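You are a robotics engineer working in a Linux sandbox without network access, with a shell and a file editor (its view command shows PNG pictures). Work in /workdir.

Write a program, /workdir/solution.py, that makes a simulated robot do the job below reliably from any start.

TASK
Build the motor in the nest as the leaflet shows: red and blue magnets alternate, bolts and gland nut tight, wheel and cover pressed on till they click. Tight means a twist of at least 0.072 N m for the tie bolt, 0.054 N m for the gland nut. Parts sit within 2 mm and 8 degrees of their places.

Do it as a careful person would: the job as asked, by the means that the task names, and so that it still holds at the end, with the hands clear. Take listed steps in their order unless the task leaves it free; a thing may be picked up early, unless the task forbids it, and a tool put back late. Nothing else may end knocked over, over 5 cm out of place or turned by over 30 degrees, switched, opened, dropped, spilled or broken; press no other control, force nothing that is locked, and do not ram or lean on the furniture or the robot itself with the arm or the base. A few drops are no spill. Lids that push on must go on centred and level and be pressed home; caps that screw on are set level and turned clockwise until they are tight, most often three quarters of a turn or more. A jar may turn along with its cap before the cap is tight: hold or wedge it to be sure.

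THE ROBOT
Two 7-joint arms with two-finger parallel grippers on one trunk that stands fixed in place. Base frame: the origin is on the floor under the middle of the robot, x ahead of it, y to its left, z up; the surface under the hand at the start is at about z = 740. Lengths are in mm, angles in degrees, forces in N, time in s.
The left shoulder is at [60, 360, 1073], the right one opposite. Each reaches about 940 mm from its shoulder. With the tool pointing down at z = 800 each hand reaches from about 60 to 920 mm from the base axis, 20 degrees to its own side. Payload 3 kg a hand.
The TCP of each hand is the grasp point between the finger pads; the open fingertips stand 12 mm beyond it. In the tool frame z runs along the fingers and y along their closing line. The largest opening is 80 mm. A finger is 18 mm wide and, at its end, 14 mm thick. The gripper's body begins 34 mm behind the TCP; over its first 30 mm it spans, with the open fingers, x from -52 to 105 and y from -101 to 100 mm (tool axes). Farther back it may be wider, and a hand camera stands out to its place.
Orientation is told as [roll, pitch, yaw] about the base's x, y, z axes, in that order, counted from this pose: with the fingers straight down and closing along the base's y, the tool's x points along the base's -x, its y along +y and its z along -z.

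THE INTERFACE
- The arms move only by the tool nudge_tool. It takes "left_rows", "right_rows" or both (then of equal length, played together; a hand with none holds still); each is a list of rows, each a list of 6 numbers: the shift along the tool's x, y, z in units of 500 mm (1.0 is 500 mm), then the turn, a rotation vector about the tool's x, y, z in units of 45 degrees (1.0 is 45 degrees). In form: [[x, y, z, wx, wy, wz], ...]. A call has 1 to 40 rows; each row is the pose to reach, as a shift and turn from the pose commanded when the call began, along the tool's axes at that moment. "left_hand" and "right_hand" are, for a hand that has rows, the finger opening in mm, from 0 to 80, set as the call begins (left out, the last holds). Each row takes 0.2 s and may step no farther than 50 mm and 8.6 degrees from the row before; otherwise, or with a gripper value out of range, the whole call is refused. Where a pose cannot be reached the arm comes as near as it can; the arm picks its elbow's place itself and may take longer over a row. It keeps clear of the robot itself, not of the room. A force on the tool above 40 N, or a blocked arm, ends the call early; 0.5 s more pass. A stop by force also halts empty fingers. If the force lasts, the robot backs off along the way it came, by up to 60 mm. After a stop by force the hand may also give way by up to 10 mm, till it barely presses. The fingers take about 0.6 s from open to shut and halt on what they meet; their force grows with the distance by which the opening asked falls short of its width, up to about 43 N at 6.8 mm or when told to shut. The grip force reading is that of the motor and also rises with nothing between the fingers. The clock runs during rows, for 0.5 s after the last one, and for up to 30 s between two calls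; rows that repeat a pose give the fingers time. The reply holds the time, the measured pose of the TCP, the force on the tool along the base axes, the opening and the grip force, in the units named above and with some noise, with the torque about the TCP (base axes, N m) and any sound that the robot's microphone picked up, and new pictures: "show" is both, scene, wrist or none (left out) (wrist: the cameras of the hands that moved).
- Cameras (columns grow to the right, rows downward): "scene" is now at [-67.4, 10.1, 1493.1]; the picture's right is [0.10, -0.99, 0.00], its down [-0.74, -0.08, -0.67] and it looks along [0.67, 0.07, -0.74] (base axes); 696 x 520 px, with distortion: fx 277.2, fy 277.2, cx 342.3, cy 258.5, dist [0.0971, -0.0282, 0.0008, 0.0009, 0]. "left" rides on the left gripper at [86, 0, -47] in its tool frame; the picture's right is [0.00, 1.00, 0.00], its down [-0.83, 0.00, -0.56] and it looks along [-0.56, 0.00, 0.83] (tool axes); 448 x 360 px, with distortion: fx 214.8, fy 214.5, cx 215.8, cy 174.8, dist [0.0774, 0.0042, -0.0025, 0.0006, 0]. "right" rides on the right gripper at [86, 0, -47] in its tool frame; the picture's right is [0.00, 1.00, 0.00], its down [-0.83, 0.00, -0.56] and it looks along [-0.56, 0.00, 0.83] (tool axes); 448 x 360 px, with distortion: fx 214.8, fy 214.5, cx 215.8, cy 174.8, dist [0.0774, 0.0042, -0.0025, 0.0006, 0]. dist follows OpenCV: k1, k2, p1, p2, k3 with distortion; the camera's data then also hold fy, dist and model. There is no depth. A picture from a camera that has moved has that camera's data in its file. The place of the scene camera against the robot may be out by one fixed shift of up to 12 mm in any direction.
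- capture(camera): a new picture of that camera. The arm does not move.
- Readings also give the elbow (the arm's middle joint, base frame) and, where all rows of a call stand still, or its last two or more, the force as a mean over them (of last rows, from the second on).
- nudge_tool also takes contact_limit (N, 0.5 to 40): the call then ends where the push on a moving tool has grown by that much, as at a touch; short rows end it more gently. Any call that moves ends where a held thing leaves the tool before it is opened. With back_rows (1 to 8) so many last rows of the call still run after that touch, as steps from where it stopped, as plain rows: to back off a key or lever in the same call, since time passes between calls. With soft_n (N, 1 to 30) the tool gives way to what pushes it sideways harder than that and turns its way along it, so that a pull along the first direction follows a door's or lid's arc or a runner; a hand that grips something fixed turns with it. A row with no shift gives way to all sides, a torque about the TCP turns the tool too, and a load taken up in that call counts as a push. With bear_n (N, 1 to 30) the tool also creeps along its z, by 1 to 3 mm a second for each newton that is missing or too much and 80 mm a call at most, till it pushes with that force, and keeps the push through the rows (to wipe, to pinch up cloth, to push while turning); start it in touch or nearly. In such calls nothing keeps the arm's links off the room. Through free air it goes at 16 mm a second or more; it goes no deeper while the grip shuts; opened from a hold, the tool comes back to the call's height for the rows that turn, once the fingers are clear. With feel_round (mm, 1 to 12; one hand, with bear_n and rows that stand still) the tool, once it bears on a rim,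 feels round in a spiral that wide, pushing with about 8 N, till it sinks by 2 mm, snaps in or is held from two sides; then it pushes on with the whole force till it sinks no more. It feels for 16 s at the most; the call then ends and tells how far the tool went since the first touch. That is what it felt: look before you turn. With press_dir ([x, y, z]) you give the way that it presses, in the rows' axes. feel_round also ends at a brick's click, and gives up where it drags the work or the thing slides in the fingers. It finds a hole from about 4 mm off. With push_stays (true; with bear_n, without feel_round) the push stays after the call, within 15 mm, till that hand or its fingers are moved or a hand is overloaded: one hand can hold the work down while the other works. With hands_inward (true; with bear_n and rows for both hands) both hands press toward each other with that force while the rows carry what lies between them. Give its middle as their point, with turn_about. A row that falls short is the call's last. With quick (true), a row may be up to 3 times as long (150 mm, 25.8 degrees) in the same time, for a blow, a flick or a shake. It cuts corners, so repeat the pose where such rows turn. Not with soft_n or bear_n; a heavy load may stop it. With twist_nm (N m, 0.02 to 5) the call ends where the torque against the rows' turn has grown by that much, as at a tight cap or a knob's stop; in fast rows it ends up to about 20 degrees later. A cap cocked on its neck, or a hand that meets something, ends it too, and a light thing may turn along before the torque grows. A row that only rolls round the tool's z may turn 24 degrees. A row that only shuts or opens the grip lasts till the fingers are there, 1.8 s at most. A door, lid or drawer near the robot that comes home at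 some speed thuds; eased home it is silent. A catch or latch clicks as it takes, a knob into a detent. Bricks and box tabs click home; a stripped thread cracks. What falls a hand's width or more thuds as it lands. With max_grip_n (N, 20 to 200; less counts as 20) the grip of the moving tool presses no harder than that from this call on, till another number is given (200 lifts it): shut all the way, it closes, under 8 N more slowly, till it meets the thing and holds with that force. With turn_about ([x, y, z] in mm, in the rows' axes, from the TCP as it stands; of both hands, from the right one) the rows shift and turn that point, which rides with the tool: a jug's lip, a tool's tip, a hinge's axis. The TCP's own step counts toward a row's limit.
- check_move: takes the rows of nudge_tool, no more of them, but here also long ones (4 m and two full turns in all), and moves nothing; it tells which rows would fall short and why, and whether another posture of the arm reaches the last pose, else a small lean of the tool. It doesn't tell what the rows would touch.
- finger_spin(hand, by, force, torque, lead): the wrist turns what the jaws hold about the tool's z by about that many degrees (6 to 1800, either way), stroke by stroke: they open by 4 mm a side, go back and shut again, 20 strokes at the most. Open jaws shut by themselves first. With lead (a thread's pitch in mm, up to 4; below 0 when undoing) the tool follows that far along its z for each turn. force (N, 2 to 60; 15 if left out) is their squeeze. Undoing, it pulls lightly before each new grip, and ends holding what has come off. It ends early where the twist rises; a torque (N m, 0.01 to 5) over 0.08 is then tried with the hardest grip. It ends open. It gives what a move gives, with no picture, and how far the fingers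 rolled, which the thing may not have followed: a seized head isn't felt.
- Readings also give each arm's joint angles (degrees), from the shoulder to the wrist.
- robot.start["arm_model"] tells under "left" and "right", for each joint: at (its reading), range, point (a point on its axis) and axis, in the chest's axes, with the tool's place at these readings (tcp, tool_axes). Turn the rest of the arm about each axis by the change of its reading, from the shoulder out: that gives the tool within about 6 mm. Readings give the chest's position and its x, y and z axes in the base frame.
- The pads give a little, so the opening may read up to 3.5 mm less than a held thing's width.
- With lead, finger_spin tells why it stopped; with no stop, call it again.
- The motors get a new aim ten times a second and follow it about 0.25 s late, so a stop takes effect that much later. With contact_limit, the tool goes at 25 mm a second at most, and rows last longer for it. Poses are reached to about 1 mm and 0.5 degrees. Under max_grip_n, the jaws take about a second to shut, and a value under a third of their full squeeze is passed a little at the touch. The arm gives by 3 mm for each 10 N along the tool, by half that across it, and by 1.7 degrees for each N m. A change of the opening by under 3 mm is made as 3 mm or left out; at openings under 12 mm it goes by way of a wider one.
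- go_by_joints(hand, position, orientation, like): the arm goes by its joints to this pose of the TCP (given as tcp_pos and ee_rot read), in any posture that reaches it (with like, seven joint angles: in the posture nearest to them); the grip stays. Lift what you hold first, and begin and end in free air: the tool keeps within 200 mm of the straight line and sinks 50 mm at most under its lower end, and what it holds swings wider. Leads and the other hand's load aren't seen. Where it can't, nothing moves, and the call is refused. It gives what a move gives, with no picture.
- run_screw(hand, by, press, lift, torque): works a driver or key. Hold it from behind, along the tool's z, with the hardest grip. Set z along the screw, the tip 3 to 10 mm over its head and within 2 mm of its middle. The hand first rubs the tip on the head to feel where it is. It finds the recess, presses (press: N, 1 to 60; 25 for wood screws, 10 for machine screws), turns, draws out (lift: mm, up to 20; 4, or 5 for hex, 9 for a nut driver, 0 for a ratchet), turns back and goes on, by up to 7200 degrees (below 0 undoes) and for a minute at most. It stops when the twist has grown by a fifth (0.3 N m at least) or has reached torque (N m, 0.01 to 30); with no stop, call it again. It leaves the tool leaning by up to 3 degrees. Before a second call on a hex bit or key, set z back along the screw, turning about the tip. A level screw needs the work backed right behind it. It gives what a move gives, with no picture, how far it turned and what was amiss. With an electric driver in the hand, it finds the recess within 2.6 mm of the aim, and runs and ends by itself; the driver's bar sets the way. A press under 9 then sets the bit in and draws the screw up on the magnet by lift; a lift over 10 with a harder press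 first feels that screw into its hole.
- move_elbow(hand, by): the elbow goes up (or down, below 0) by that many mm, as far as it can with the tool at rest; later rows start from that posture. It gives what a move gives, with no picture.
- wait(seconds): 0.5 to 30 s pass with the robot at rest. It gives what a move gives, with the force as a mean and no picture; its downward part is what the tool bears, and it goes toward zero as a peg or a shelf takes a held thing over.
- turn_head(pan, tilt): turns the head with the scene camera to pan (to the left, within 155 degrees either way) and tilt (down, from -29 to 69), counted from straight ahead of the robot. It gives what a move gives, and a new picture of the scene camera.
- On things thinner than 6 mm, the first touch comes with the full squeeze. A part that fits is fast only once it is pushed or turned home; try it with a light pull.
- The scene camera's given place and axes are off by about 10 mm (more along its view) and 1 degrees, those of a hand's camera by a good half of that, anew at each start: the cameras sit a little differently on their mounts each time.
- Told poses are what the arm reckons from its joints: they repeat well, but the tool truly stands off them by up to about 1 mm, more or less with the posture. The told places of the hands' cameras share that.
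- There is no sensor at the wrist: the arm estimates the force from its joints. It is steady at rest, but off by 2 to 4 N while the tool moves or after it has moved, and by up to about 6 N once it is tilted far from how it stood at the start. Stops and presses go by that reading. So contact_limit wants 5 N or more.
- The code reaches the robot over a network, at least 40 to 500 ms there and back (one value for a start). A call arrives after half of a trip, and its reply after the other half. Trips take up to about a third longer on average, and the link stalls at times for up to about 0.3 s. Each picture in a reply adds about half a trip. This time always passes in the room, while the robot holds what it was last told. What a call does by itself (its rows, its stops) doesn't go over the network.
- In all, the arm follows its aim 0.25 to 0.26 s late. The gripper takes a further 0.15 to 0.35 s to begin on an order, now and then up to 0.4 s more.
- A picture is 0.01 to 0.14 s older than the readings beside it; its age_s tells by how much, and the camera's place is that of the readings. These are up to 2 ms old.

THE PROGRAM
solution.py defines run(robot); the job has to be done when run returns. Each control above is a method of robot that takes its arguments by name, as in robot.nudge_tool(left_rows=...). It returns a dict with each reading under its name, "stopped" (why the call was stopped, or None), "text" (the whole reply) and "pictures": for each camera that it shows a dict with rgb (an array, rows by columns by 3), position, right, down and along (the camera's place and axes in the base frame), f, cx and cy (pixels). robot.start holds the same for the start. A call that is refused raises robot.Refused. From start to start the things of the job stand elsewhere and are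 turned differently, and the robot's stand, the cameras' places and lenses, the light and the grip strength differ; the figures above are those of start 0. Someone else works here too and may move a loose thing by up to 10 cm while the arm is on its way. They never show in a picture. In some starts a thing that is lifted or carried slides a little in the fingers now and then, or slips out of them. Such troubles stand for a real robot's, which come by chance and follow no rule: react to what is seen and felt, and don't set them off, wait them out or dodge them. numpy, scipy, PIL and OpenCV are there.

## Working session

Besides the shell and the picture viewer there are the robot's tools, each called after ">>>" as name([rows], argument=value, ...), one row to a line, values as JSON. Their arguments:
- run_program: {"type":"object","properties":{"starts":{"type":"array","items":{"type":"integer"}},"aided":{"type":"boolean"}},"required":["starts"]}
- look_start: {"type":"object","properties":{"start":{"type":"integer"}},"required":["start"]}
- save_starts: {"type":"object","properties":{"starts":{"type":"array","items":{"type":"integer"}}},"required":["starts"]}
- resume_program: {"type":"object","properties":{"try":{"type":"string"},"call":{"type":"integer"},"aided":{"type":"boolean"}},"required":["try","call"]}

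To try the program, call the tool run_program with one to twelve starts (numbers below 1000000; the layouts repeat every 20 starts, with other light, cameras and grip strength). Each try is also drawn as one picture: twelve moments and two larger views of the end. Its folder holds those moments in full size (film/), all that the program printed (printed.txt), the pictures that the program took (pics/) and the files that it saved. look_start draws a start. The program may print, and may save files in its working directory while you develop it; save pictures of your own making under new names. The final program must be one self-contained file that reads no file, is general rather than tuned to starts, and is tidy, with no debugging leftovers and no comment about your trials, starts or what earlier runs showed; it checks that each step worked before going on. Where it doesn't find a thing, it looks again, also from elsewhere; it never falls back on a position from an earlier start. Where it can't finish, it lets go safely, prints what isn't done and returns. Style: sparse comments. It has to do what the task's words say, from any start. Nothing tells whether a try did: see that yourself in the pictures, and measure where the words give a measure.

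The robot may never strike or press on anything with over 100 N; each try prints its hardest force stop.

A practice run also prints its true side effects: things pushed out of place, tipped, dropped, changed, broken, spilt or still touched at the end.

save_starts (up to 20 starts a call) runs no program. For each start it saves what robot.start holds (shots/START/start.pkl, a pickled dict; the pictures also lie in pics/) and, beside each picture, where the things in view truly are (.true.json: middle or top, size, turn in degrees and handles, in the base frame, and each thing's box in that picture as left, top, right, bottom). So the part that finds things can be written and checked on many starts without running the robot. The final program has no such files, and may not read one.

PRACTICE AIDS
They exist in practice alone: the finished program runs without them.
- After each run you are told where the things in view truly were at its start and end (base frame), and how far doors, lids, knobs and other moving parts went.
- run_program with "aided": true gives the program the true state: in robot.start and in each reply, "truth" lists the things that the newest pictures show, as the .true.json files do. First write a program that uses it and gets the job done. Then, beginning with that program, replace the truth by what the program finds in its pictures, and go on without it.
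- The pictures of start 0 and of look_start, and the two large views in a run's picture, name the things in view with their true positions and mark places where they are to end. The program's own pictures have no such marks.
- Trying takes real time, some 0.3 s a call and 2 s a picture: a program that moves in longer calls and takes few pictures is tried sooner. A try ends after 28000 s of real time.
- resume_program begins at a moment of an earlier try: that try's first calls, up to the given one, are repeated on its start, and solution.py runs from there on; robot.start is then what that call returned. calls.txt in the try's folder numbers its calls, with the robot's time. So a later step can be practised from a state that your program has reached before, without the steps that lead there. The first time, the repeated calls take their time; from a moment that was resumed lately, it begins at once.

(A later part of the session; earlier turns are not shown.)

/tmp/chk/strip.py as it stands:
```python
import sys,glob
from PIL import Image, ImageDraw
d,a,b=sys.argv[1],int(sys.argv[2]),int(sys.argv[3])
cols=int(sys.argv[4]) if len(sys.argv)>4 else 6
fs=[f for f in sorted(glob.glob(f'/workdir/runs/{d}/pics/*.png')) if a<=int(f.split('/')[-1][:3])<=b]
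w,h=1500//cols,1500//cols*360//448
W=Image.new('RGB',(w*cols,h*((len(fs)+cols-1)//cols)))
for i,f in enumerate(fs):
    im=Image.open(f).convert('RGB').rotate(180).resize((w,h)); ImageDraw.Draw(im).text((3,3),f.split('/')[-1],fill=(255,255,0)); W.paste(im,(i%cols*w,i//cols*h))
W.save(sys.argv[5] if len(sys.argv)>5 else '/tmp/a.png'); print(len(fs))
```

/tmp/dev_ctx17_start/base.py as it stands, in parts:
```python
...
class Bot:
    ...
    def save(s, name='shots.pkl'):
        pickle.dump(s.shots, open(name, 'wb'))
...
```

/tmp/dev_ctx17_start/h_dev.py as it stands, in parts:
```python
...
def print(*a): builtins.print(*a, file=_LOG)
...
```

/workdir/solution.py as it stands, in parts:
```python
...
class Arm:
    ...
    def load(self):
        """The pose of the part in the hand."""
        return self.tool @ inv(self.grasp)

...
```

>>> run_program(starts=[472,473,474,475,476,477,478,479,480,481,482,483], aided=false)

```text
start 472: the program ran to its end; ended at 1308 s after 369 calls; force stops 0; side effects: none; picture: runs/052_start472/film.png
truly, at the start (base frame, mm): front flange middle [606.0, 318.0, 747.0], turned -53.0 degrees; wound stator middle [489.0, 80.0, 766.0], turned 163.0 degrees; rear shield middle [494.0, 512.0, 752.0], turned 138.0 degrees; slotted rotor middle [522.0, 272.0, 797.0], turned 104.0 degrees; sealed bearing middle [700.0, 311.0, 761.0], turned -90.0 degrees; sealed bearing middle [700.0, 369.0, 761.0], turned -90.0 degrees; balance ring middle [700.0, 427.0, 761.0], turned -90.0 degrees; preload washer middle [700.0, 485.0, 758.0], turned -90.0 degrees; red magnet middle [570.0, -16.0, 759.0], turned -90.0 degrees; blue magnet middle [570.0, -88.0, 759.0], turned -90.0 degrees; red magnet middle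 [570.0, -52.0, 759.0], turned -90.0 degrees; blue magnet middle [570.0, -124.0, 759.0], turned -90.0 degrees; hall board middle [585.0, -210.0, 761.0], turned -90.0 degrees; tie bolt middle [725.0, 9.0, 779.0], turned -90.0 degrees; tie bolt middle [725.0, -27.0, 779.0], turned -90.0 degrees; tie bolt middle [725.0, -63.0, 779.0], turned -90.0 degrees
truly, at the end (base frame, mm): front flange middle [620.0, 100.0, 784.0], turned 0.0 degrees; wound stator middle [617.0, 100.0, 814.0], turned -91.0 degrees; rear shield middle [620.0, 100.0, 849.0], turned 89.0 degrees; tie bolt middle [643.0, 124.0, 819.0], turned -106.0 degrees; tie bolt middle [596.0, 124.0, 819.0], turned 113.0 degrees; tie bolt middle [596.0, 77.0, 819.0], turned 148.0 degrees; tie bolt middle [643.0, 77.0, 819.0], turned 108.0 degrees; encoder cover middle [620.0, 100.0, 866.0], turned 117.0 degrees; gland nut middle [620.0, 100.0, 885.0], turned -170.0 degrees; cross screwdriver middle [720.0, -294.0, 841.0], turned -90.0 degrees; electric cross screwdriver middle [723.0, -206.0, 899.0], turned -90.0 degrees
truly, parts that move: way bar (green end pushed in: it drives in; red: o slides from -5 (shut) to 5 (open) mm: 5 at the start, 5 to 5 on the way, 5 at the end; electric cross screwdriver shaft turns from 0 (shut) to 360 (open) degrees: 0 at the start, 0 to 0 on the way, 0 at the end
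the motor is built

start 473: the program ran to its end; ended at 1566 s after 424 calls; force stops 0; side effects: none; picture: runs/052_start473/film.png
truly, at the start (base frame, mm): front flange middle [522.0, 256.0, 747.0], turned 145.0 degrees; wound stator middle [797.0, 451.0, 766.0], turned -37.0 degrees; rear shield middle [582.0, 368.0, 752.0], turned -123.0 degrees; slotted rotor middle [477.0, 159.0, 797.0], turned -33.0 degrees; sealed bearing middle [700.0, 311.0, 761.0], turned -90.0 degrees; sealed bearing middle [700.0, 369.0, 761.0], turned -90.0 degrees; balance ring middle [700.0, 427.0, 761.0], turned -90.0 degrees; preload washer middle [700.0, 485.0, 758.0], turned -90.0 degrees; red magnet middle [570.0, -16.0, 759.0], turned -90.0 degrees; blue magnet middle [570.0, -88.0, 759.0], turned -90.0 degrees; red magnet middle [570.0, -52.0, 759.0], turned -90.0 degrees; blue magnet middle [570.0, -124.0, 759.0], turned -90.0 degrees; hall board middle [585.0, -210.0, 761.0], turned -90.0 degrees; tie bolt middle [725.0, 9.0, 779.0], turned -90.0 degrees; tie bolt middle [725.0, -27.0, 779.0], turned -90.0 degrees; tie bolt middle [725.0, -63.0, 779.0], turned -90.0 degrees
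truly, at the end (base frame, mm): front flange middle [620.0, 100.0, 784.0], turned 179.0 degrees; wound stator middle [618.0, 100.0, 814.0], turned -91.0 degrees; rear shield middle [620.0, 99.0, 849.0], turned -91.0 degrees; tie bolt middle [644.0, 123.0, 819.0], turned -135.0 degrees; tie bolt middle [597.0, 124.0, 819.0], turned 141.0 degrees; tie bolt middle [596.0, 77.0, 819.0], turned 149.0 degrees; tie bolt middle [643.0, 76.0, 819.0], turned 121.0 degrees; encoder cover middle [620.0, 99.0, 866.0], turned -128.0 degrees; gland nut middle [620.0, 99.0, 885.0], turned 52.0 degrees; cross screwdriver middle [720.0, -294.0, 841.0], turned -90.0 degrees; electric cross screwdriver middle [722.0, -208.0, 899.0], turned -90.0 degrees
truly, parts that move: electric cross screwdriver shaft turns from 0 (shut) to 360 (open) degrees: 0 at the start, -6486.8 to 0 on the way, -6486.8 at the end; way bar (green end pushed in: it drives in; red: o slides from -5 (shut) to 5 (open) mm: 5 at the start, 5 to 5 on the way, 5 at the end
the bolt 2 did not go in
the motor is built

start 474: the program ran to its end; ended at 1308 s after 376 calls; force stops 0; side effects: none; picture: runs/052_start474/film.png
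truly, at the start (base frame, mm): front flange middle [508.0, 1.0, 747.0], turned -64.0 degrees; wound stator middle [778.0, 342.0, 766.0], turned 19.0 degrees; rear shield middle [410.0, -9.0, 752.0], turned 140.0 degrees; slotted rotor middle [432.0, 333.0, 797.0], turned 156.0 degrees; sealed bearing middle [700.0, 211.0, 761.0], turned -90.0 degrees; sealed bearing middle [700.0, 269.0, 761.0], turned -90.0 degrees; balance ring middle [700.0, 327.0, 761.0], turned -88.0 degrees; preload washer middle [700.0, 385.0, 758.0], turned -90.0 degrees; red magnet middle [570.0, -116.0, 759.0], turned -90.0 degrees; blue magnet middle [570.0, -188.0, 759.0], turned -90.0 degrees; red magnet middle [570.0, -152.0, 759.0], turned -90.0 degrees; blue magnet middle [570.0, -224.0, 759.0], turned -90.0 degrees; hall board middle [585.0, -310.0, 761.0], turned -90.0 degrees; tie bolt middle [725.0, -91.0, 779.0], turned -90.0 degrees; tie bolt middle [725.0, -127.0, 779.0], turned -90.0 degrees; tie bolt middle [725.0, -163.0, 779.0], turned -90.0 degrees
truly, at the end (base frame, mm): front flange middle [620.0, 0.0, 784.0], turned -91.0 degrees; wound stator middle [617.0, 0.0, 814.0], turned -91.0 degrees; rear shield middle [620.0, 0.0, 849.0], turned 89.0 degrees; tie bolt middle [644.0, 23.0, 819.0], turned 73.0 degrees; tie bolt middle [597.0, 24.0, 819.0], turned 107.0 degrees; tie bolt middle [596.0, -23.0, 819.0], turned 154.0 degrees; tie bolt middle [643.0, -24.0, 819.0], turned 127.0 degrees; encoder wheel middle [620.0, 0.0, 864.0], turned 53.0 degrees; encoder cover middle [620.0, 0.0, 866.0], turned 121.0 degrees; gland nut middle [620.0, 0.0, 885.0], turned 57.0 degrees; electric cross screwdriver middle [718.0, -307.0, 899.0], turned -89.0 degrees; cross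 screwdriver middle [720.0, -394.0, 841.0], turned -90.0 degrees; way bar (green end pushed in: it drives in; red: o middle [714.0, -307.0, 848.0], slid to 5.0 (shut -5.0, open 5.0)
truly, parts that move: way bar (green end pushed in: it drives in; red: o slides from -5 (shut) to 5 (open) mm: 5 at the start, 5 to 5 on the way, 5 at the end
the motor is built

start 475: the program ran to its end; ended at 1343 s after 405 calls; force stops 0; side effects: none; picture: runs/052_start475/film.png
truly, at the start (base frame, mm): front flange middle [640.0, -159.0, 747.0], turned 136.0 degrees; wound stator middle [775.0, 341.0, 766.0], turned 104.0 degrees; rear shield middle [627.0, 240.0, 752.0], turned -179.0 degrees; slotted rotor middle [623.0, 463.0, 797.0], turned -156.0 degrees; sealed bearing middle [700.0, 211.0, 761.0], turned -90.0 degrees; sealed bearing middle [700.0, 269.0, 761.0], turned -90.0 degrees; balance ring middle [700.0, 327.0, 761.0], turned -90.0 degrees; preload washer middle [700.0, 385.0, 758.0], turned -90.0 degrees; red magnet middle [570.0, -116.0, 759.0], turned -90.0 degrees; blue magnet middle [570.0, -188.0, 759.0], turned -90.0 degrees; red magnet middle [570.0, -152.0, 759.0], turned -90.0 degrees; blue magnet middle [570.0, -224.0, 759.0], turned -90.0 degrees; hall board middle [585.0, -310.0, 761.0], turned -90.0 degrees; tie bolt middle [725.0, -91.0, 779.0], turned -90.0 degrees; tie bolt middle [725.0, -127.0, 779.0], turned -90.0 degrees; tie bolt middle [725.0, -163.0, 779.0], turned -90.0 degrees
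truly, at the end (base frame, mm): front flange middle [620.0, 0.0, 784.0], turned 180.0 degrees; wound stator middle [618.0, 0.0, 814.0], turned -90.0 degrees; rear shield middle [620.0, 0.0, 849.0], turned 179.0 degrees; slotted rotor middle [620.0, 0.0, 809.0], turned 179.0 degrees; preload washer middle [620.0, 0.0, 846.0], turned -131.0 degrees; hall board middle [620.0, 0.0, 858.0], turned -91.0 degrees; tie bolt middle [643.0, 23.0, 819.0], turned 69.0 degrees; tie bolt middle [596.0, 23.0, 819.0], turned 86.0 degrees; tie bolt middle [596.0, -24.0, 819.0], turned 153.0 degrees; tie bolt middle [643.0, -24.0, 819.0], turned 125.0 degrees; encoder wheel middle [620.0, 0.0, 864.0], turned 155.0 degrees; encoder cover middle [620.0, 0.0, 866.0], turned -79.0 degrees; gland nut middle [620.0, 0.0, 885.0], turned -156.0 degrees; electric cross screwdriver middle [722.0, -306.0, 899.0], turned -90.0 degrees; cross screwdriver middle [720.0, -394.0, 841.0], turned -90.0 degrees; way bar (green end pushed in: it drives in; red: o middle [716.0, -307.0, 849.0], slid to 5.0 (shut -5.0, open 5.0)
truly, parts that move: way bar (green end pushed in: it drives in; red: o slides from -5 (shut) to 5 (open) mm: 5 at the start, 5 to 5 on the way, 5 at the end
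the motor is built

start 476: the program ran to its end; ended at 1469 s after 399 calls; force stops 0; side effects: none; picture: runs/052_start476/film.png
truly, at the start (base frame, mm): front flange middle [412.0, 68.0, 747.0], turned -48.0 degrees; wound stator middle [429.0, -134.0, 766.0], turned 120.0 degrees; rear shield middle [508.0, 291.0, 752.0], turned -47.0 degrees; slotted rotor middle [725.0, 112.0, 797.0], turned 91.0 degrees; sealed bearing middle [650.0, 161.0, 761.0], turned -90.0 degrees; sealed bearing middle [650.0, 219.0, 761.0], turned -90.0 degrees; balance ring middle [650.0, 277.0, 761.0], turned -90.0 degrees; preload washer middle [650.0, 335.0, 758.0], turned -90.0 degrees; red magnet middle [520.0, -166.0, 759.0], turned -90.0 degrees; blue magnet middle [520.0, -238.0, 759.0], turned -90.0 degrees; red magnet middle [520.0, -202.0, 759.0], turned -90.0 degrees; blue magnet middle [520.0, -274.0, 759.0], turned -90.0 degrees; hall board middle [535.0, -360.0, 761.0], turned -90.0 degrees; tie bolt middle [675.0, -141.0, 779.0], turned -90.0 degrees; tie bolt middle [675.0, -177.0, 779.0], turned -90.0 degrees; tie bolt middle [675.0, -213.0, 779.0], turned -90.0 degrees
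truly, at the end (base frame, mm): front flange middle [570.0, -50.0, 784.0], turned 0.0 degrees; wound stator middle [568.0, -50.0, 814.0], turned -91.0 degrees; rear shield middle [570.0, -50.0, 849.0], turned -90.0 degrees; slotted rotor middle [570.0, -50.0, 809.0], turned 89.0 degrees; preload washer middle [570.0, -50.0, 846.0], turned -122.0 degrees; hall board middle [570.0, -50.0, 858.0], turned -89.0 degrees; tie bolt middle [594.0, -27.0, 819.0], turned 71.0 degrees; tie bolt middle [547.0, -27.0, 819.0], turned 98.0 degrees; tie bolt middle [547.0, -74.0, 819.0], turned 151.0 degrees; tie bolt middle [594.0, -74.0, 819.0], turned 133.0 degrees; encoder wheel middle [570.0, -50.0, 864.0], turned 163.0 degrees; encoder cover middle [570.0, -50.0, 866.0], turned 131.0 degrees; gland nut middle [570.0, -50.0, 885.0], turned 69.0 degrees; electric cross screwdriver middle [672.0, -356.0, 899.0], turned -90.0 degrees; cross screwdriver middle [670.0, -444.0, 841.0], turned -90.0 degrees; way bar (green end pushed in: it drives in; red: o middle [666.0, -357.0, 849.0], slid to 5.0 (shut -5.0, open 5.0)
truly, parts that move: way bar (green end pushed in: it drives in; red: o slides from -5 (shut) to 5 (open) mm: 5 at the start, 5 to 5 on the way, 5 at the end
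the motor is built

start 477: the program ran to its end; ended at 1549 s after 426 calls; force stops 1, the hardest at 40 N; side effects: none; picture: runs/052_start477/film.png
truly, at the start (base frame, mm): front flange middle [599.0, 475.0, 747.0], turned 33.0 degrees; wound stator middle [578.0, 301.0, 766.0], turned -71.0 degrees; rear shield middle [519.0, 179.0, 752.0], turned 71.0 degrees; slotted rotor middle [765.0, 254.0, 797.0], turned -22.0 degrees; sealed bearing middle [700.0, 361.0, 761.0], turned -90.0 degrees; sealed bearing middle [700.0, 419.0, 761.0], turned -90.0 degrees; balance ring middle [700.0, 477.0, 761.0], turned -90.0 degrees; preload washer middle [700.0, 535.0, 758.0], turned -90.0 degrees; red magnet middle [570.0, 34.0, 759.0], turned -90.0 degrees; blue magnet middle [570.0, -38.0, 759.0], turned -90.0 degrees; red magnet middle [570.0, -2.0, 759.0], turned -90.0 degrees; blue magnet middle [570.0, -74.0, 759.0], turned -90.0 degrees; hall board middle [585.0, -160.0, 761.0], turned -90.0 degrees; tie bolt middle [725.0, 59.0, 779.0], turned -90.0 degrees; tie bolt middle [725.0, 23.0, 779.0], turned -90.0 degrees; tie bolt middle [725.0, -13.0, 779.0], turned -90.0 degrees
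truly, at the end (base frame, mm): front flange middle [620.0, 150.0, 784.0], turned 0.0 degrees; wound stator middle [617.0, 149.0, 814.0], turned -90.0 degrees; rear shield middle [620.0, 150.0, 849.0], turned 91.0 degrees; tie bolt middle [644.0, 173.0, 819.0], turned -110.0 degrees; tie bolt middle [597.0, 173.0, 819.0], turned 107.0 degrees; tie bolt middle [597.0, 126.0, 819.0], turned -161.0 degrees; encoder cover middle [620.0, 150.0, 866.0], turned -48.0 degrees; gland nut middle [620.0, 150.0, 885.0], turned 47.0 degrees; cross screwdriver middle [720.0, -244.0, 841.0], turned -90.0 degrees
truly, parts that move: electric cross screwdriver shaft turns from 0 (shut) to 360 (open) degrees: 0 at the start, -6544 to 0 on the way, -6544 at the end; way bar (green end pushed in: it drives in; red: o slides from -5 (shut) to 5 (open) mm: 5 at the start, 5 to 5 on the way, 5 at the end
the bolt 4 did not go in
the wheel slipped out of the left hand
the motor is built

start 478: the program ran to its end; ended at 1383 s after 395 calls; force stops 0; side effects: none; picture: runs/052_start478/film.png
truly, at the start (base frame, mm): front flange middle [567.0, 583.0, 747.0], turned -62.0 degrees; wound stator middle [472.0, 69.0, 766.0], turned 175.0 degrees; rear shield middle [748.0, 504.0, 752.0], turned -163.0 degrees; slotted rotor middle [666.0, 193.0, 801.0], turned 47.0 degrees; sealed bearing middle [650.0, 311.0, 761.0], turned -90.0 degrees; sealed bearing middle [650.0, 369.0, 761.0], turned -90.0 degrees; balance ring middle [650.0, 427.0, 761.0], turned -90.0 degrees; preload washer middle [650.0, 485.0, 758.0], turned -90.0 degrees; red magnet middle [520.0, -16.0, 759.0], turned -90.0 degrees; blue magnet middle [520.0, -88.0, 759.0], turned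 -90.0 degrees; red magnet middle [520.0, -52.0, 759.0], turned -90.0 degrees; blue magnet middle [520.0, -124.0, 759.0], turned -90.0 degrees; hall board middle [535.0, -210.0, 761.0], turned -90.0 degrees; tie bolt middle [675.0, 9.0, 779.0], turned -90.0 degrees; tie bolt middle [675.0, -27.0, 779.0], turned -90.0 degrees; tie bolt middle [675.0, -63.0, 779.0], turned -90.0 degrees
truly, at the end (base frame, mm): front flange middle [570.0, 100.0, 784.0], turned -90.0 degrees; wound stator middle [569.0, 100.0, 814.0], turned -90.0 degrees; rear shield middle [570.0, 100.0, 849.0], turned 179.0 degrees; tie bolt middle [594.0, 123.0, 819.0], turned -156.0 degrees; tie bolt middle [547.0, 123.0, 819.0], turned 103.0 degrees; tie bolt middle [547.0, 76.0, 819.0], turned 148.0 degrees; tie bolt middle [594.0, 76.0, 819.0], turned 145.0 degrees; encoder wheel middle [570.0, 100.0, 864.0], turned 58.0 degrees; encoder cover middle [570.0, 100.0, 866.0], turned -179.0 degrees; gland nut middle [570.0, 100.0, 885.0], turned 141.0 degrees; cross screwdriver middle [670.0, -294.0, 841.0], turned -90.0 degrees; electric cross screwdriver middle [672.0, -207.0, 899.0], turned -90.0 degrees; way bar (green end pushed in: it drives in; red: o middle [666.0, -207.0, 849.0], slid to 5.0 (shut -5.0, open 5.0)
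truly, parts that move: way bar (green end pushed in: it drives in; red: o slides from -5 (shut) to 5 (open) mm: 5 at the start, 5 to 5 on the way, 5 at the end; electric cross screwdriver shaft turns from 0 (shut) to 360 (open) degrees: -6477.8 at the start, -6477.8 to -6477.8 on the way, -6477.8 at the end
the motor is built

start 479: the program ran to its end; ended at 1586 s after 411 calls; force stops 3, the hardest at 40 N; side effects: none; picture: runs/052_start479/film.png
truly, at the start (base frame, mm): front flange middle [848.0, 358.0, 747.0], turned 18.0 degrees; wound stator middle [444.0, -18.0, 766.0], turned 124.0 degrees; rear shield middle [767.0, 180.0, 752.0], turned -5.0 degrees; slotted rotor middle [726.0, 14.0, 797.0], turned 109.0 degrees; sealed bearing middle [700.0, 211.0, 761.0], turned -90.0 degrees; sealed bearing middle [700.0, 269.0, 761.0], turned -90.0 degrees; balance ring middle [700.0, 327.0, 761.0], turned -90.0 degrees; preload washer middle [700.0, 385.0, 758.0], turned -90.0 degrees; red magnet middle [570.0, -116.0, 759.0], turned -90.0 degrees; blue magnet middle [570.0, -188.0, 759.0], turned -90.0 degrees; red magnet middle [570.0, -152.0, 759.0], turned -90.0 degrees; blue magnet middle [570.0, -224.0, 759.0], turned -90.0 degrees; hall board middle [585.0, -310.0, 761.0], turned -90.0 degrees; tie bolt middle [725.0, -91.0, 779.0], turned -90.0 degrees; tie bolt middle [725.0, -127.0, 779.0], turned -90.0 degrees; tie bolt middle [725.0, -163.0, 779.0], turned -90.0 degrees
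truly, at the end (base frame, mm): front flange middle [620.0, 0.0, 784.0], turned 0.0 degrees; wound stator middle [618.0, 0.0, 814.0], turned -91.0 degrees; rear shield middle [621.0, 0.0, 849.0], turned 0.0 degrees; tie bolt middle [597.0, 24.0, 819.0], turned 96.0 degrees; tie bolt middle [597.0, -23.0, 819.0], turned 138.0 degrees; tie bolt middle [644.0, -23.0, 819.0], turned 125.0 degrees; encoder cover middle [621.0, 0.0, 866.0], turned 172.0 degrees; gland nut middle [621.0, 0.0, 885.0], turned 26.0 degrees; electric cross screwdriver middle [722.0, -306.0, 899.0], turned -90.0 degrees; cross screwdriver middle [720.0, -394.0, 841.0], turned -90.0 degrees; way bar (green end pushed in: it drives in; red: o middle [716.0, -307.0, 849.0], slid to 5.0 (shut -5.0, open 5.0)
truly, parts that move: way bar (green end pushed in: it drives in; red: o slides from -5 (shut) to 5 (open) mm: 5 at the start, 5 to 5 on the way, 5 at the end
the cover slipped out of the left hand
the motor is built

start 480: the program ran to its end; ended at 1378 s after 392 calls; force stops 1, the hardest at 40 N; side effects: none; picture: runs/052_start480/film.png
truly, at the start (base frame, mm): front flange middle [596.0, 248.0, 747.0], turned -81.0 degrees; wound stator middle [731.0, 636.0, 766.0], turned -71.0 degrees; rear shield middle [785.0, 540.0, 752.0], turned 77.0 degrees; slotted rotor middle [476.0, 79.0, 797.0], turned -7.0 degrees; sealed bearing middle [700.0, 361.0, 761.0], turned -90.0 degrees; sealed bearing middle [700.0, 419.0, 761.0], turned -90.0 degrees; balance ring middle [700.0, 477.0, 761.0], turned -90.0 degrees; preload washer middle [700.0, 535.0, 758.0], turned -90.0 degrees; red magnet middle [570.0, 34.0, 759.0], turned -90.0 degrees; blue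 magnet middle [570.0, -38.0, 759.0], turned -90.0 degrees; red magnet middle [570.0, -2.0, 759.0], turned -90.0 degrees; blue magnet middle [570.0, -74.0, 759.0], turned -90.0 degrees; hall board middle [585.0, -160.0, 761.0], turned -90.0 degrees; tie bolt middle [725.0, 59.0, 779.0], turned -90.0 degrees; tie bolt middle [725.0, 23.0, 779.0], turned -90.0 degrees; tie bolt middle [725.0, -13.0, 779.0], turned -90.0 degrees
truly, at the end (base frame, mm): front flange middle [620.0, 150.0, 784.0], turned -90.0 degrees; wound stator middle [617.0, 150.0, 814.0], turned -90.0 degrees; rear shield middle [619.0, 150.0, 849.0], turned 90.0 degrees; tie bolt middle [644.0, 173.0, 819.0], turned -131.0 degrees; tie bolt middle [597.0, 173.0, 819.0], turned 86.0 degrees; tie bolt middle [597.0, 126.0, 819.0], turned -160.0 degrees; encoder cover middle [619.0, 150.0, 866.0], turned -156.0 degrees; gland nut middle [619.0, 150.0, 885.0], turned -7.0 degrees; cross screwdriver middle [720.0, -244.0, 841.0], turned -90.0 degrees
the shield is not where it was
the motor is built

start 481: the program ran to its end; ended at 1539 s after 444 calls; force stops 1, the hardest at 40 N; side effects: none; picture: runs/052_start481/film.png
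truly, at the start (base frame, mm): front flange middle [503.0, -61.0, 747.0], turned -89.0 degrees; wound stator middle [666.0, 546.0, 766.0], turned 24.0 degrees; rear shield middle [635.0, 359.0, 752.0], turned 159.0 degrees; slotted rotor middle [659.0, 242.0, 797.0], turned -158.0 degrees; sealed bearing middle [750.0, 311.0, 761.0], turned -90.0 degrees; sealed bearing middle [750.0, 369.0, 761.0], turned -90.0 degrees; balance ring middle [750.0, 427.0, 761.0], turned -90.0 degrees; preload washer middle [750.0, 485.0, 758.0], turned -90.0 degrees; red magnet middle [620.0, -16.0, 759.0], turned -90.0 degrees; blue magnet middle [620.0, -88.0, 759.0], turned -90.0 degrees; red magnet middle [620.0, -52.0, 759.0], turned -90.0 degrees; blue magnet middle [620.0, -124.0, 759.0], turned -90.0 degrees; hall board middle [635.0, -210.0, 761.0], turned -90.0 degrees; tie bolt middle [775.0, 9.0, 779.0], turned -90.0 degrees; tie bolt middle [775.0, -27.0, 779.0], turned -90.0 degrees; tie bolt middle [775.0, -63.0, 779.0], turned -90.0 degrees
truly, at the end (base frame, mm): front flange middle [670.0, 100.0, 784.0], turned -91.0 degrees; wound stator middle [667.0, 100.0, 814.0], turned -91.0 degrees; rear shield middle [670.0, 100.0, 849.0], turned 180.0 degrees; tie bolt middle [694.0, 123.0, 819.0], turned 58.0 degrees; tie bolt middle [647.0, 124.0, 819.0], turned 40.0 degrees; tie bolt middle [646.0, 77.0, 819.0], turned 146.0 degrees; tie bolt middle [693.0, 76.0, 819.0], turned 132.0 degrees; encoder cover middle [670.0, 100.0, 866.0], turned 104.0 degrees; gland nut middle [670.0, 100.0, 885.0], turned 79.0 degrees
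the motor is built

start 482: the program ran to its end; ended at 1384 s after 386 calls; force stops 0; side effects: none; picture: runs/052_start482/film.png
truly, at the start (base frame, mm): front flange middle [860.0, -36.0, 747.0], turned 23.0 degrees; wound stator middle [614.0, 393.0, 766.0], turned 19.0 degrees; rear shield middle [443.0, 85.0, 752.0], turned -21.0 degrees; slotted rotor middle [755.0, 418.0, 797.0], turned 124.0 degrees; sealed bearing middle [800.0, 161.0, 761.0], turned -90.0 degrees; sealed bearing middle [800.0, 219.0, 761.0], turned -90.0 degrees; balance ring middle [800.0, 277.0, 761.0], turned -90.0 degrees; preload washer middle [799.0, 336.0, 758.0], turned -94.0 degrees; red magnet middle [670.0, -166.0, 759.0], turned -90.0 degrees; blue magnet middle [670.0, -238.0, 759.0], turned -90.0 degrees; red magnet middle [670.0, -202.0, 759.0], turned -90.0 degrees; blue magnet middle [670.0, -274.0, 759.0], turned -90.0 degrees; hall board middle [685.0, -360.0, 761.0], turned -90.0 degrees; tie bolt middle [825.0, -141.0, 779.0], turned -90.0 degrees; tie bolt middle [825.0, -177.0, 779.0], turned -90.0 degrees; tie bolt middle [825.0, -213.0, 779.0], turned -90.0 degrees
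truly, at the end (base frame, mm): front flange middle [720.0, -50.0, 784.0], turned 0.0 degrees; wound stator middle [717.0, -50.0, 814.0], turned -90.0 degrees; rear shield middle [720.0, -50.0, 849.0], turned 1.0 degrees; slotted rotor middle [719.0, -50.0, 809.0], turned 91.0 degrees; preload washer middle [719.0, -50.0, 846.0], turned -126.0 degrees; hall board middle [720.0, -50.0, 858.0], turned -89.0 degrees; tie bolt middle [743.0, -26.0, 819.0], turned 66.0 degrees; tie bolt middle [696.0, -26.0, 819.0], turned 107.0 degrees; tie bolt middle [696.0, -73.0, 819.0], turned 152.0 degrees; encoder wheel middle [719.0, -50.0, 864.0], turned -44.0 degrees; encoder cover middle [720.0, -50.0, 866.0], turned -89.0 degrees; gland nut middle [720.0, -50.0, 885.0], turned 158.0 degrees
truly, parts that move: way bar (green end pushed in: it drives in; red: o slides from -5 (shut) to 5 (open) mm: 5 at the start, 5 to 5 on the way, 5 at the end; electric cross screwdriver shaft turns from 0 (shut) to 360 (open) degrees: 0 at the start, -6595.8 to 0 on the way, -6595.8 at the end
the motor is built

start 483: the program ran to its end; ended at 1499 s after 415 calls; force stops 2, the hardest at 40 N; side effects: none; picture: runs/052_start483/film.png
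truly, at the start (base frame, mm): front flange middle [745.0, 54.0, 747.0], turned -174.0 degrees; wound stator middle [770.0, 483.0, 766.0], turned 69.0 degrees; rear shield middle [493.0, 400.0, 752.0], turned 144.0 degrees; slotted rotor middle [565.0, 24.0, 803.0], turned -96.0 degrees; sealed bearing middle [700.0, 211.0, 761.0], turned -90.0 degrees; sealed bearing middle [700.0, 269.0, 761.0], turned -90.0 degrees; balance ring middle [700.0, 327.0, 761.0], turned -90.0 degrees; preload washer middle [701.0, 384.0, 758.0], turned -90.0 degrees; red magnet middle [570.0, -116.0, 759.0], turned -90.0 degrees; blue magnet middle [570.0, -188.0, 759.0], turned -90.0 degrees; red magnet middle [570.0, -152.0, 759.0], turned -90.0 degrees; blue magnet middle [570.0, -224.0, 759.0], turned -90.0 degrees; hall board middle [585.0, -310.0, 761.0], turned -90.0 degrees; tie bolt middle [725.0, -91.0, 779.0], turned -90.0 degrees; tie bolt middle [725.0, -127.0, 779.0], turned -90.0 degrees; tie bolt middle [725.0, -163.0, 779.0], turned -90.0 degrees
truly, at the end (base frame, mm): front flange middle [620.0, 0.0, 784.0], turned 180.0 degrees; wound stator middle [618.0, 0.0, 814.0], turned -90.0 degrees; rear shield middle [620.0, 0.0, 849.0], turned 90.0 degrees; slotted rotor middle [620.0, 0.0, 809.0], turned -94.0 degrees; preload washer middle [620.0, 0.0, 846.0], turned -132.0 degrees; hall board middle [620.0, 0.0, 858.0], turned -91.0 degrees; tie bolt middle [644.0, 23.0, 819.0], turned 79.0 degrees; tie bolt middle [597.0, 23.0, 819.0], turned 95.0 degrees; tie bolt middle [596.0, -24.0, 819.0], turned 148.0 degrees; tie bolt middle [643.0, -24.0, 819.0], turned 133.0 degrees; encoder wheel middle [620.0, 0.0, 864.0], turned -132.0 degrees; encoder cover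 middle [620.0, 0.0, 866.0], turned 104.0 degrees; gland nut middle [620.0, 0.0, 885.0], turned 143.0 degrees; electric cross screwdriver middle [722.0, -308.0, 899.0], turned -90.0 degrees; cross screwdriver middle [720.0, -394.0, 841.0], turned -90.0 degrees; way bar (green end pushed in: it drives in; red: o middle [716.0, -307.0, 849.0], slid to 5.0 (shut -5.0, open 5.0)
truly, parts that move: way bar (green end pushed in: it drives in; red: o slides from -5 (shut) to 5 (open) mm: 5 at the start, 5 to 5 on the way, 5 at the end; electric cross screwdriver shaft turns from 0 (shut) to 360 (open) degrees: 0 at the start, 0 to 0 on the way, 0 at the end
the shield slipped out of the left hand
the wheel slipped out of the right hand
the motor is built
```

```bash
cp /workdir/solution.py /tmp/solution_052.py; cd /workdir/runs; python3 /tmp/chk/inner.py 052 '{"472":[620,100],"473":[620,100],"474":[620,0],"475":[620,0],"476":[570,-50],"477":[620,150],"478":[570,100],"479":[620,0],"480":[620,150],"481":[670,100],"482":[720,-50],"483":[620,0]}' >/dev/null
python3 - <<'E'
import glob,json,numpy as np
from PIL import Image, ImageDraw
def proj(j,P):
    R=np.array([j['right'],j['down'],j['along']]); q=(np.array(P)-j['position'])@R.T
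    x,y=q[:2]/q[2]; r=x*x+y*y; k=1+j['dist'][0]*r+j['dist'][1]*r*r
    return j['cx']+j['f']*x*k, j['cy']+j['fy']*y*k, q[2]
N={477:(620,150),479:(620,0),480:(620,150),482:(720,-50)}
W=Image.new('RGB',(1200,4*200))
for i,(s,(x,y)) in enumerate(N.items()):
    it=[]
    for f in sorted(glob.glob(f'052_start{s}/pics/*t.json')):
        j=json.load(open(f))
        if 'position' not in j: continue
        u,v,z=proj(j,(x,y,852))
        if 80<z<190 and abs(u-224)<40 and 110<v<240 and 45<np.hypot(j['position'][0]-x,j['position'][1]-y)<85: it.append((f,u,v,z))
    for k,(f,u,v,z) in enumerate((it[-11:-5])):
        r=215*48/z
        im=Image.open(f[:-5]+'.png').convert('RGB').crop((int(u-r),int(v-r),int(u+r),int(v+r))).resize((200,200),Image.BICUBIC).rotate(180)
        ImageDraw.Draw(im).text((2,2),f'{s}:{f.split("/")[-1][:3]}',fill=(255,255,0)); W.paste(im,(200*k,200*i))
W.save('/tmp/b.png')
im=Image.open('/tmp/a.png'); im.resize((im.width*4//5,im.height*4//5),Image.LANCZOS).save('/tmp/a.png')
E
```

```text
(no output)
```

View /tmp/b.png

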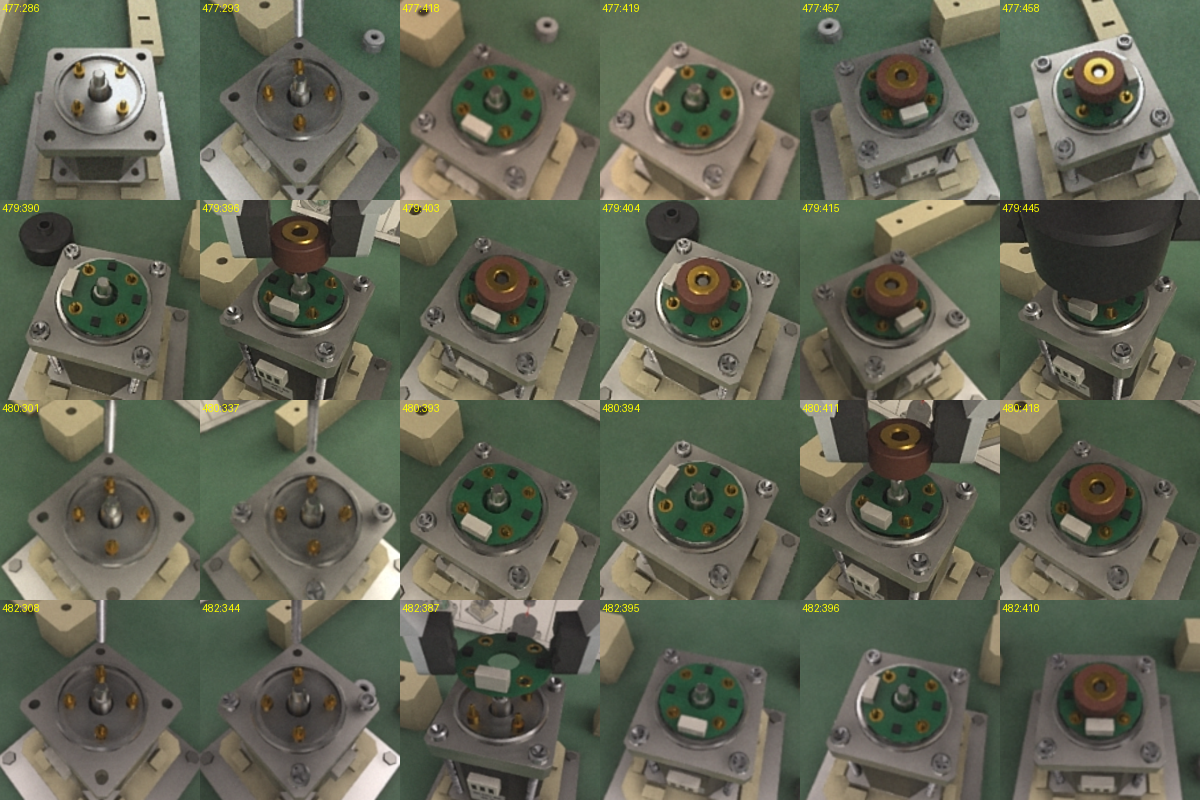

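View /tmp/a.png

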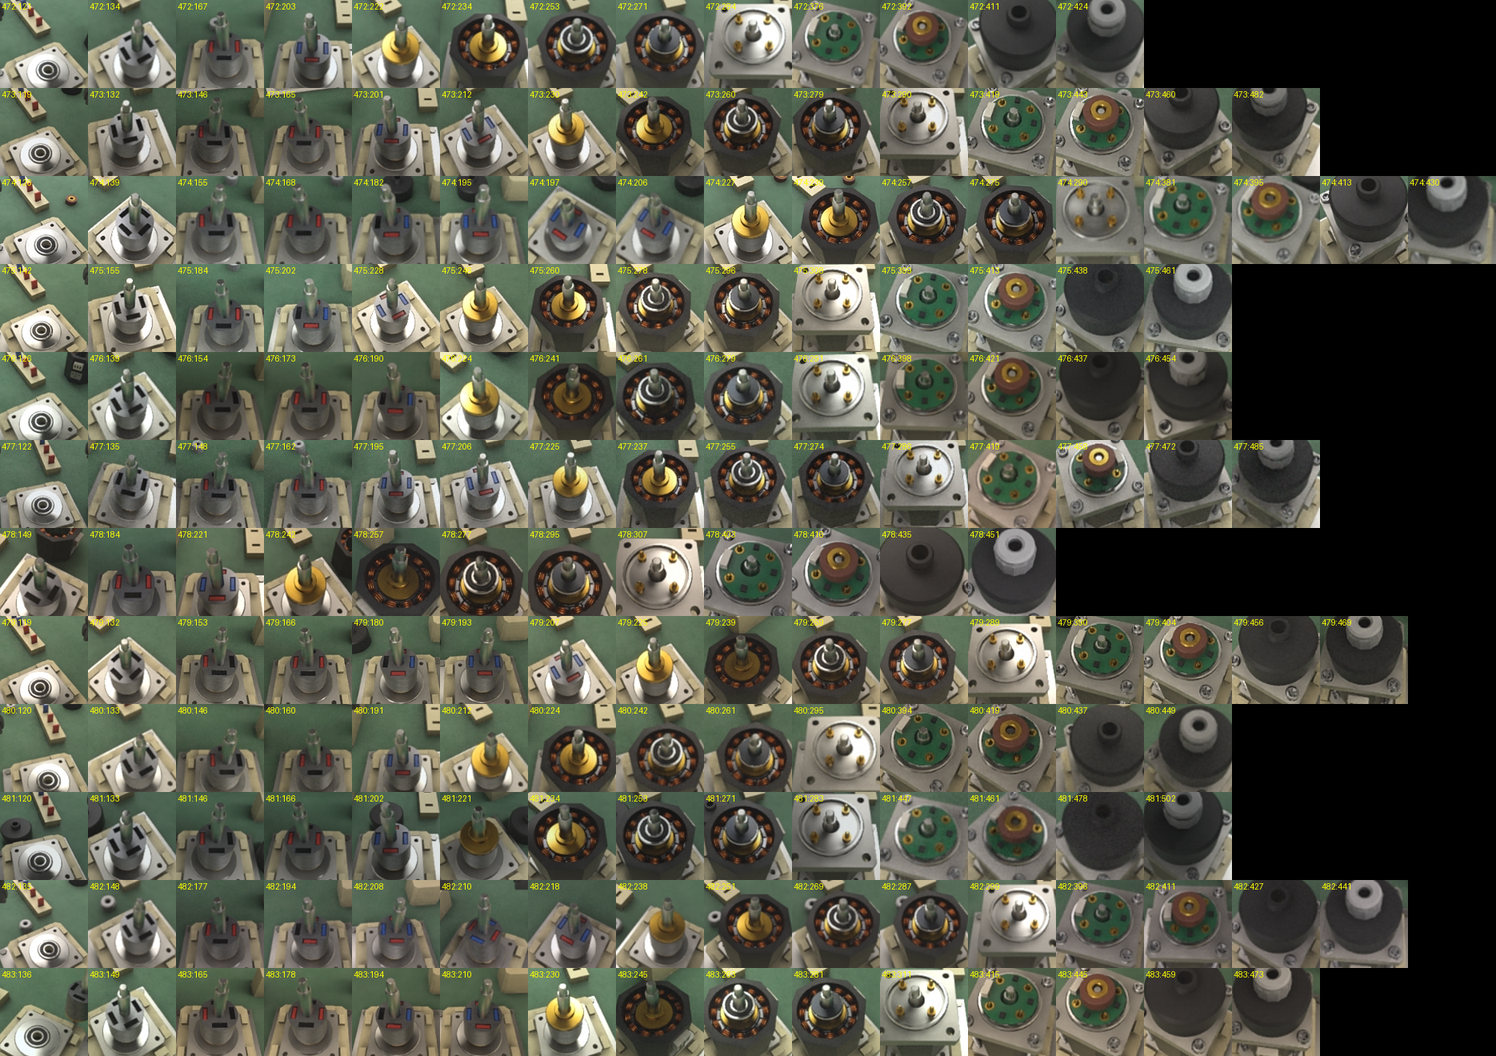

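```bash
cd /workdir/runs; python3 - <<'E'
import glob,json,numpy as np
from PIL import Image, ImageDraw
def proj(j,P):
    R=np.array([j['right'],j['down'],j['along']]); q=(np.array(P)-j['position'])@R.T
    x,y=q[:2]/q[2]; r=x*x+y*y; k=1+j['dist'][0]*r+j['dist'][1]*r*r
    return j['cx']+j['f']*x*k, j['cy']+j['fy']*y*k, q[2]
C=[('046_start440',(620,150),272,365),('052_start473',(620,100),291,375),('052_start477',(620,150),287,375)]
W=Image.new('RGB',(1500,3*290))
for i,(s,(x,y),a,b) in enumerate(C):
    it=[]
    for f in sorted(glob.glob(f'{s}/pics/*t.json')):
        n=int(f.split('/')[-1][:3]); j=json.load(open(f))
        if not a<=n<=b or 'position' not in j: continue
        p=np.array(j['position']); al=np.array(j['along']); dn=np.array(j['down'])
        z=-0.563*dn+0.826*al; xx=-0.826*dn-0.563*al; tcp=p-85.8*xx+47.3*z
        if np.hypot(tcp[0]-x,tcp[1]-y)<42 and 885<tcp[2]<935 and 30<np.hypot(tcp[0]-x,tcp[1]-y): it.append((f,n,tcp,z))
    print(s,[(n,f[-6],tuple((t-(x,y,740)).round().astype(int).tolist()),round(float(np.degrees(np.arccos(-z[2]/np.linalg.norm(z)))))) for f,n,t,z in it])
    for k,(f,n,t,z) in enumerate(it[:12]):
        im=Image.open(f[:-5]+'.png').convert('RGB').rotate(180).crop((182,30,282,262)).resize((125,290),Image.BICUBIC)
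        ImageDraw.Draw(im).text((2,2),f'{s[-3:]}:{n}',fill=(255,255,0)); W.paste(im,(125*k,290*i))
W.save('/tmp/a.png')
E
```

```text
046_start440 [(277, 't', (24, 24, 174), 0), (283, 't', (39, 7, 166), 0), (289, 't', (-23, 24, 176), 0), (295, 't', (-38, 7, 165), 0), (301, 't', (-23, -24, 174), 0), (306, 't', (-6, -40, 166), 0), (323, 't', (-40, -11, 161), 0), (352, 't', (23, -24, 174), 0), (357, 't', (38, -9, 166), 0)]
052_start473 [(298, 't', (23, 23, 174), 0), (303, 't', (39, 7, 166), 0), (345, 't', (-23, 25, 174), 0), (351, 't', (-8, 40, 165), 0), (357, 't', (-23, -24, 174), 0), (363, 't', (-40, -8, 166), 0), (370, 't', (24, -24, 175), 0)]
052_start477 [(293, 't', (22, 22, 175), 0), (298, 't', (38, 6, 166), 0), (305, 't', (-24, 22, 173), 0), (310, 't', (-40, 7, 166), 0), (317, 't', (-25, -25, 175), 0), (322, 't', (-9, -40, 166), 0), (340, 't', (-40, -13, 159), 0), (368, 't', (22, -24, 175), 0)]
```

View /tmp/a.png

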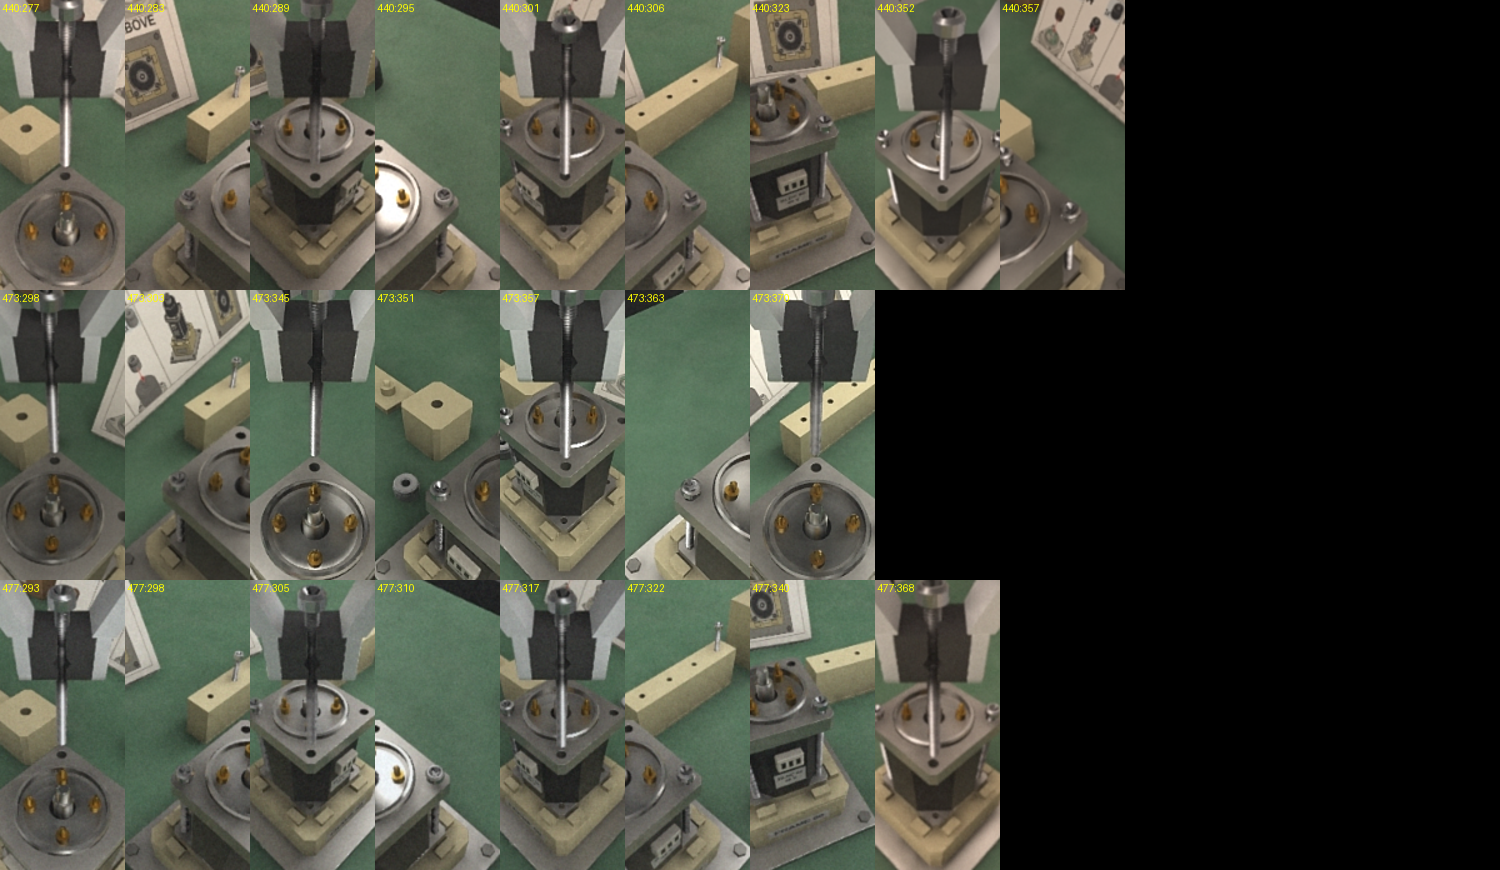

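```bash
cd /workdir/runs; python3 /tmp/chk/strip.py 046_start440 308 330 7 /tmp/s1.png; python3 /tmp/chk/strip.py 052_start473 305 328 7 /tmp/s2.png;  python3 /tmp/chk/strip.py 052_start477 324 346 7 /tmp/s3.png; python3 - <<'E'
from PIL import Image
ims=[Image.open(f'/tmp/s{i}.png') for i in (1,2,3)]
W=Image.new('RGB',(ims[0].width,sum(i.height for i in ims))); y=0
for i in ims: W.paste(i,(0,y)); y+=i.height
W.save('/tmp/a.png')
E
```

```text
12
13
11
```

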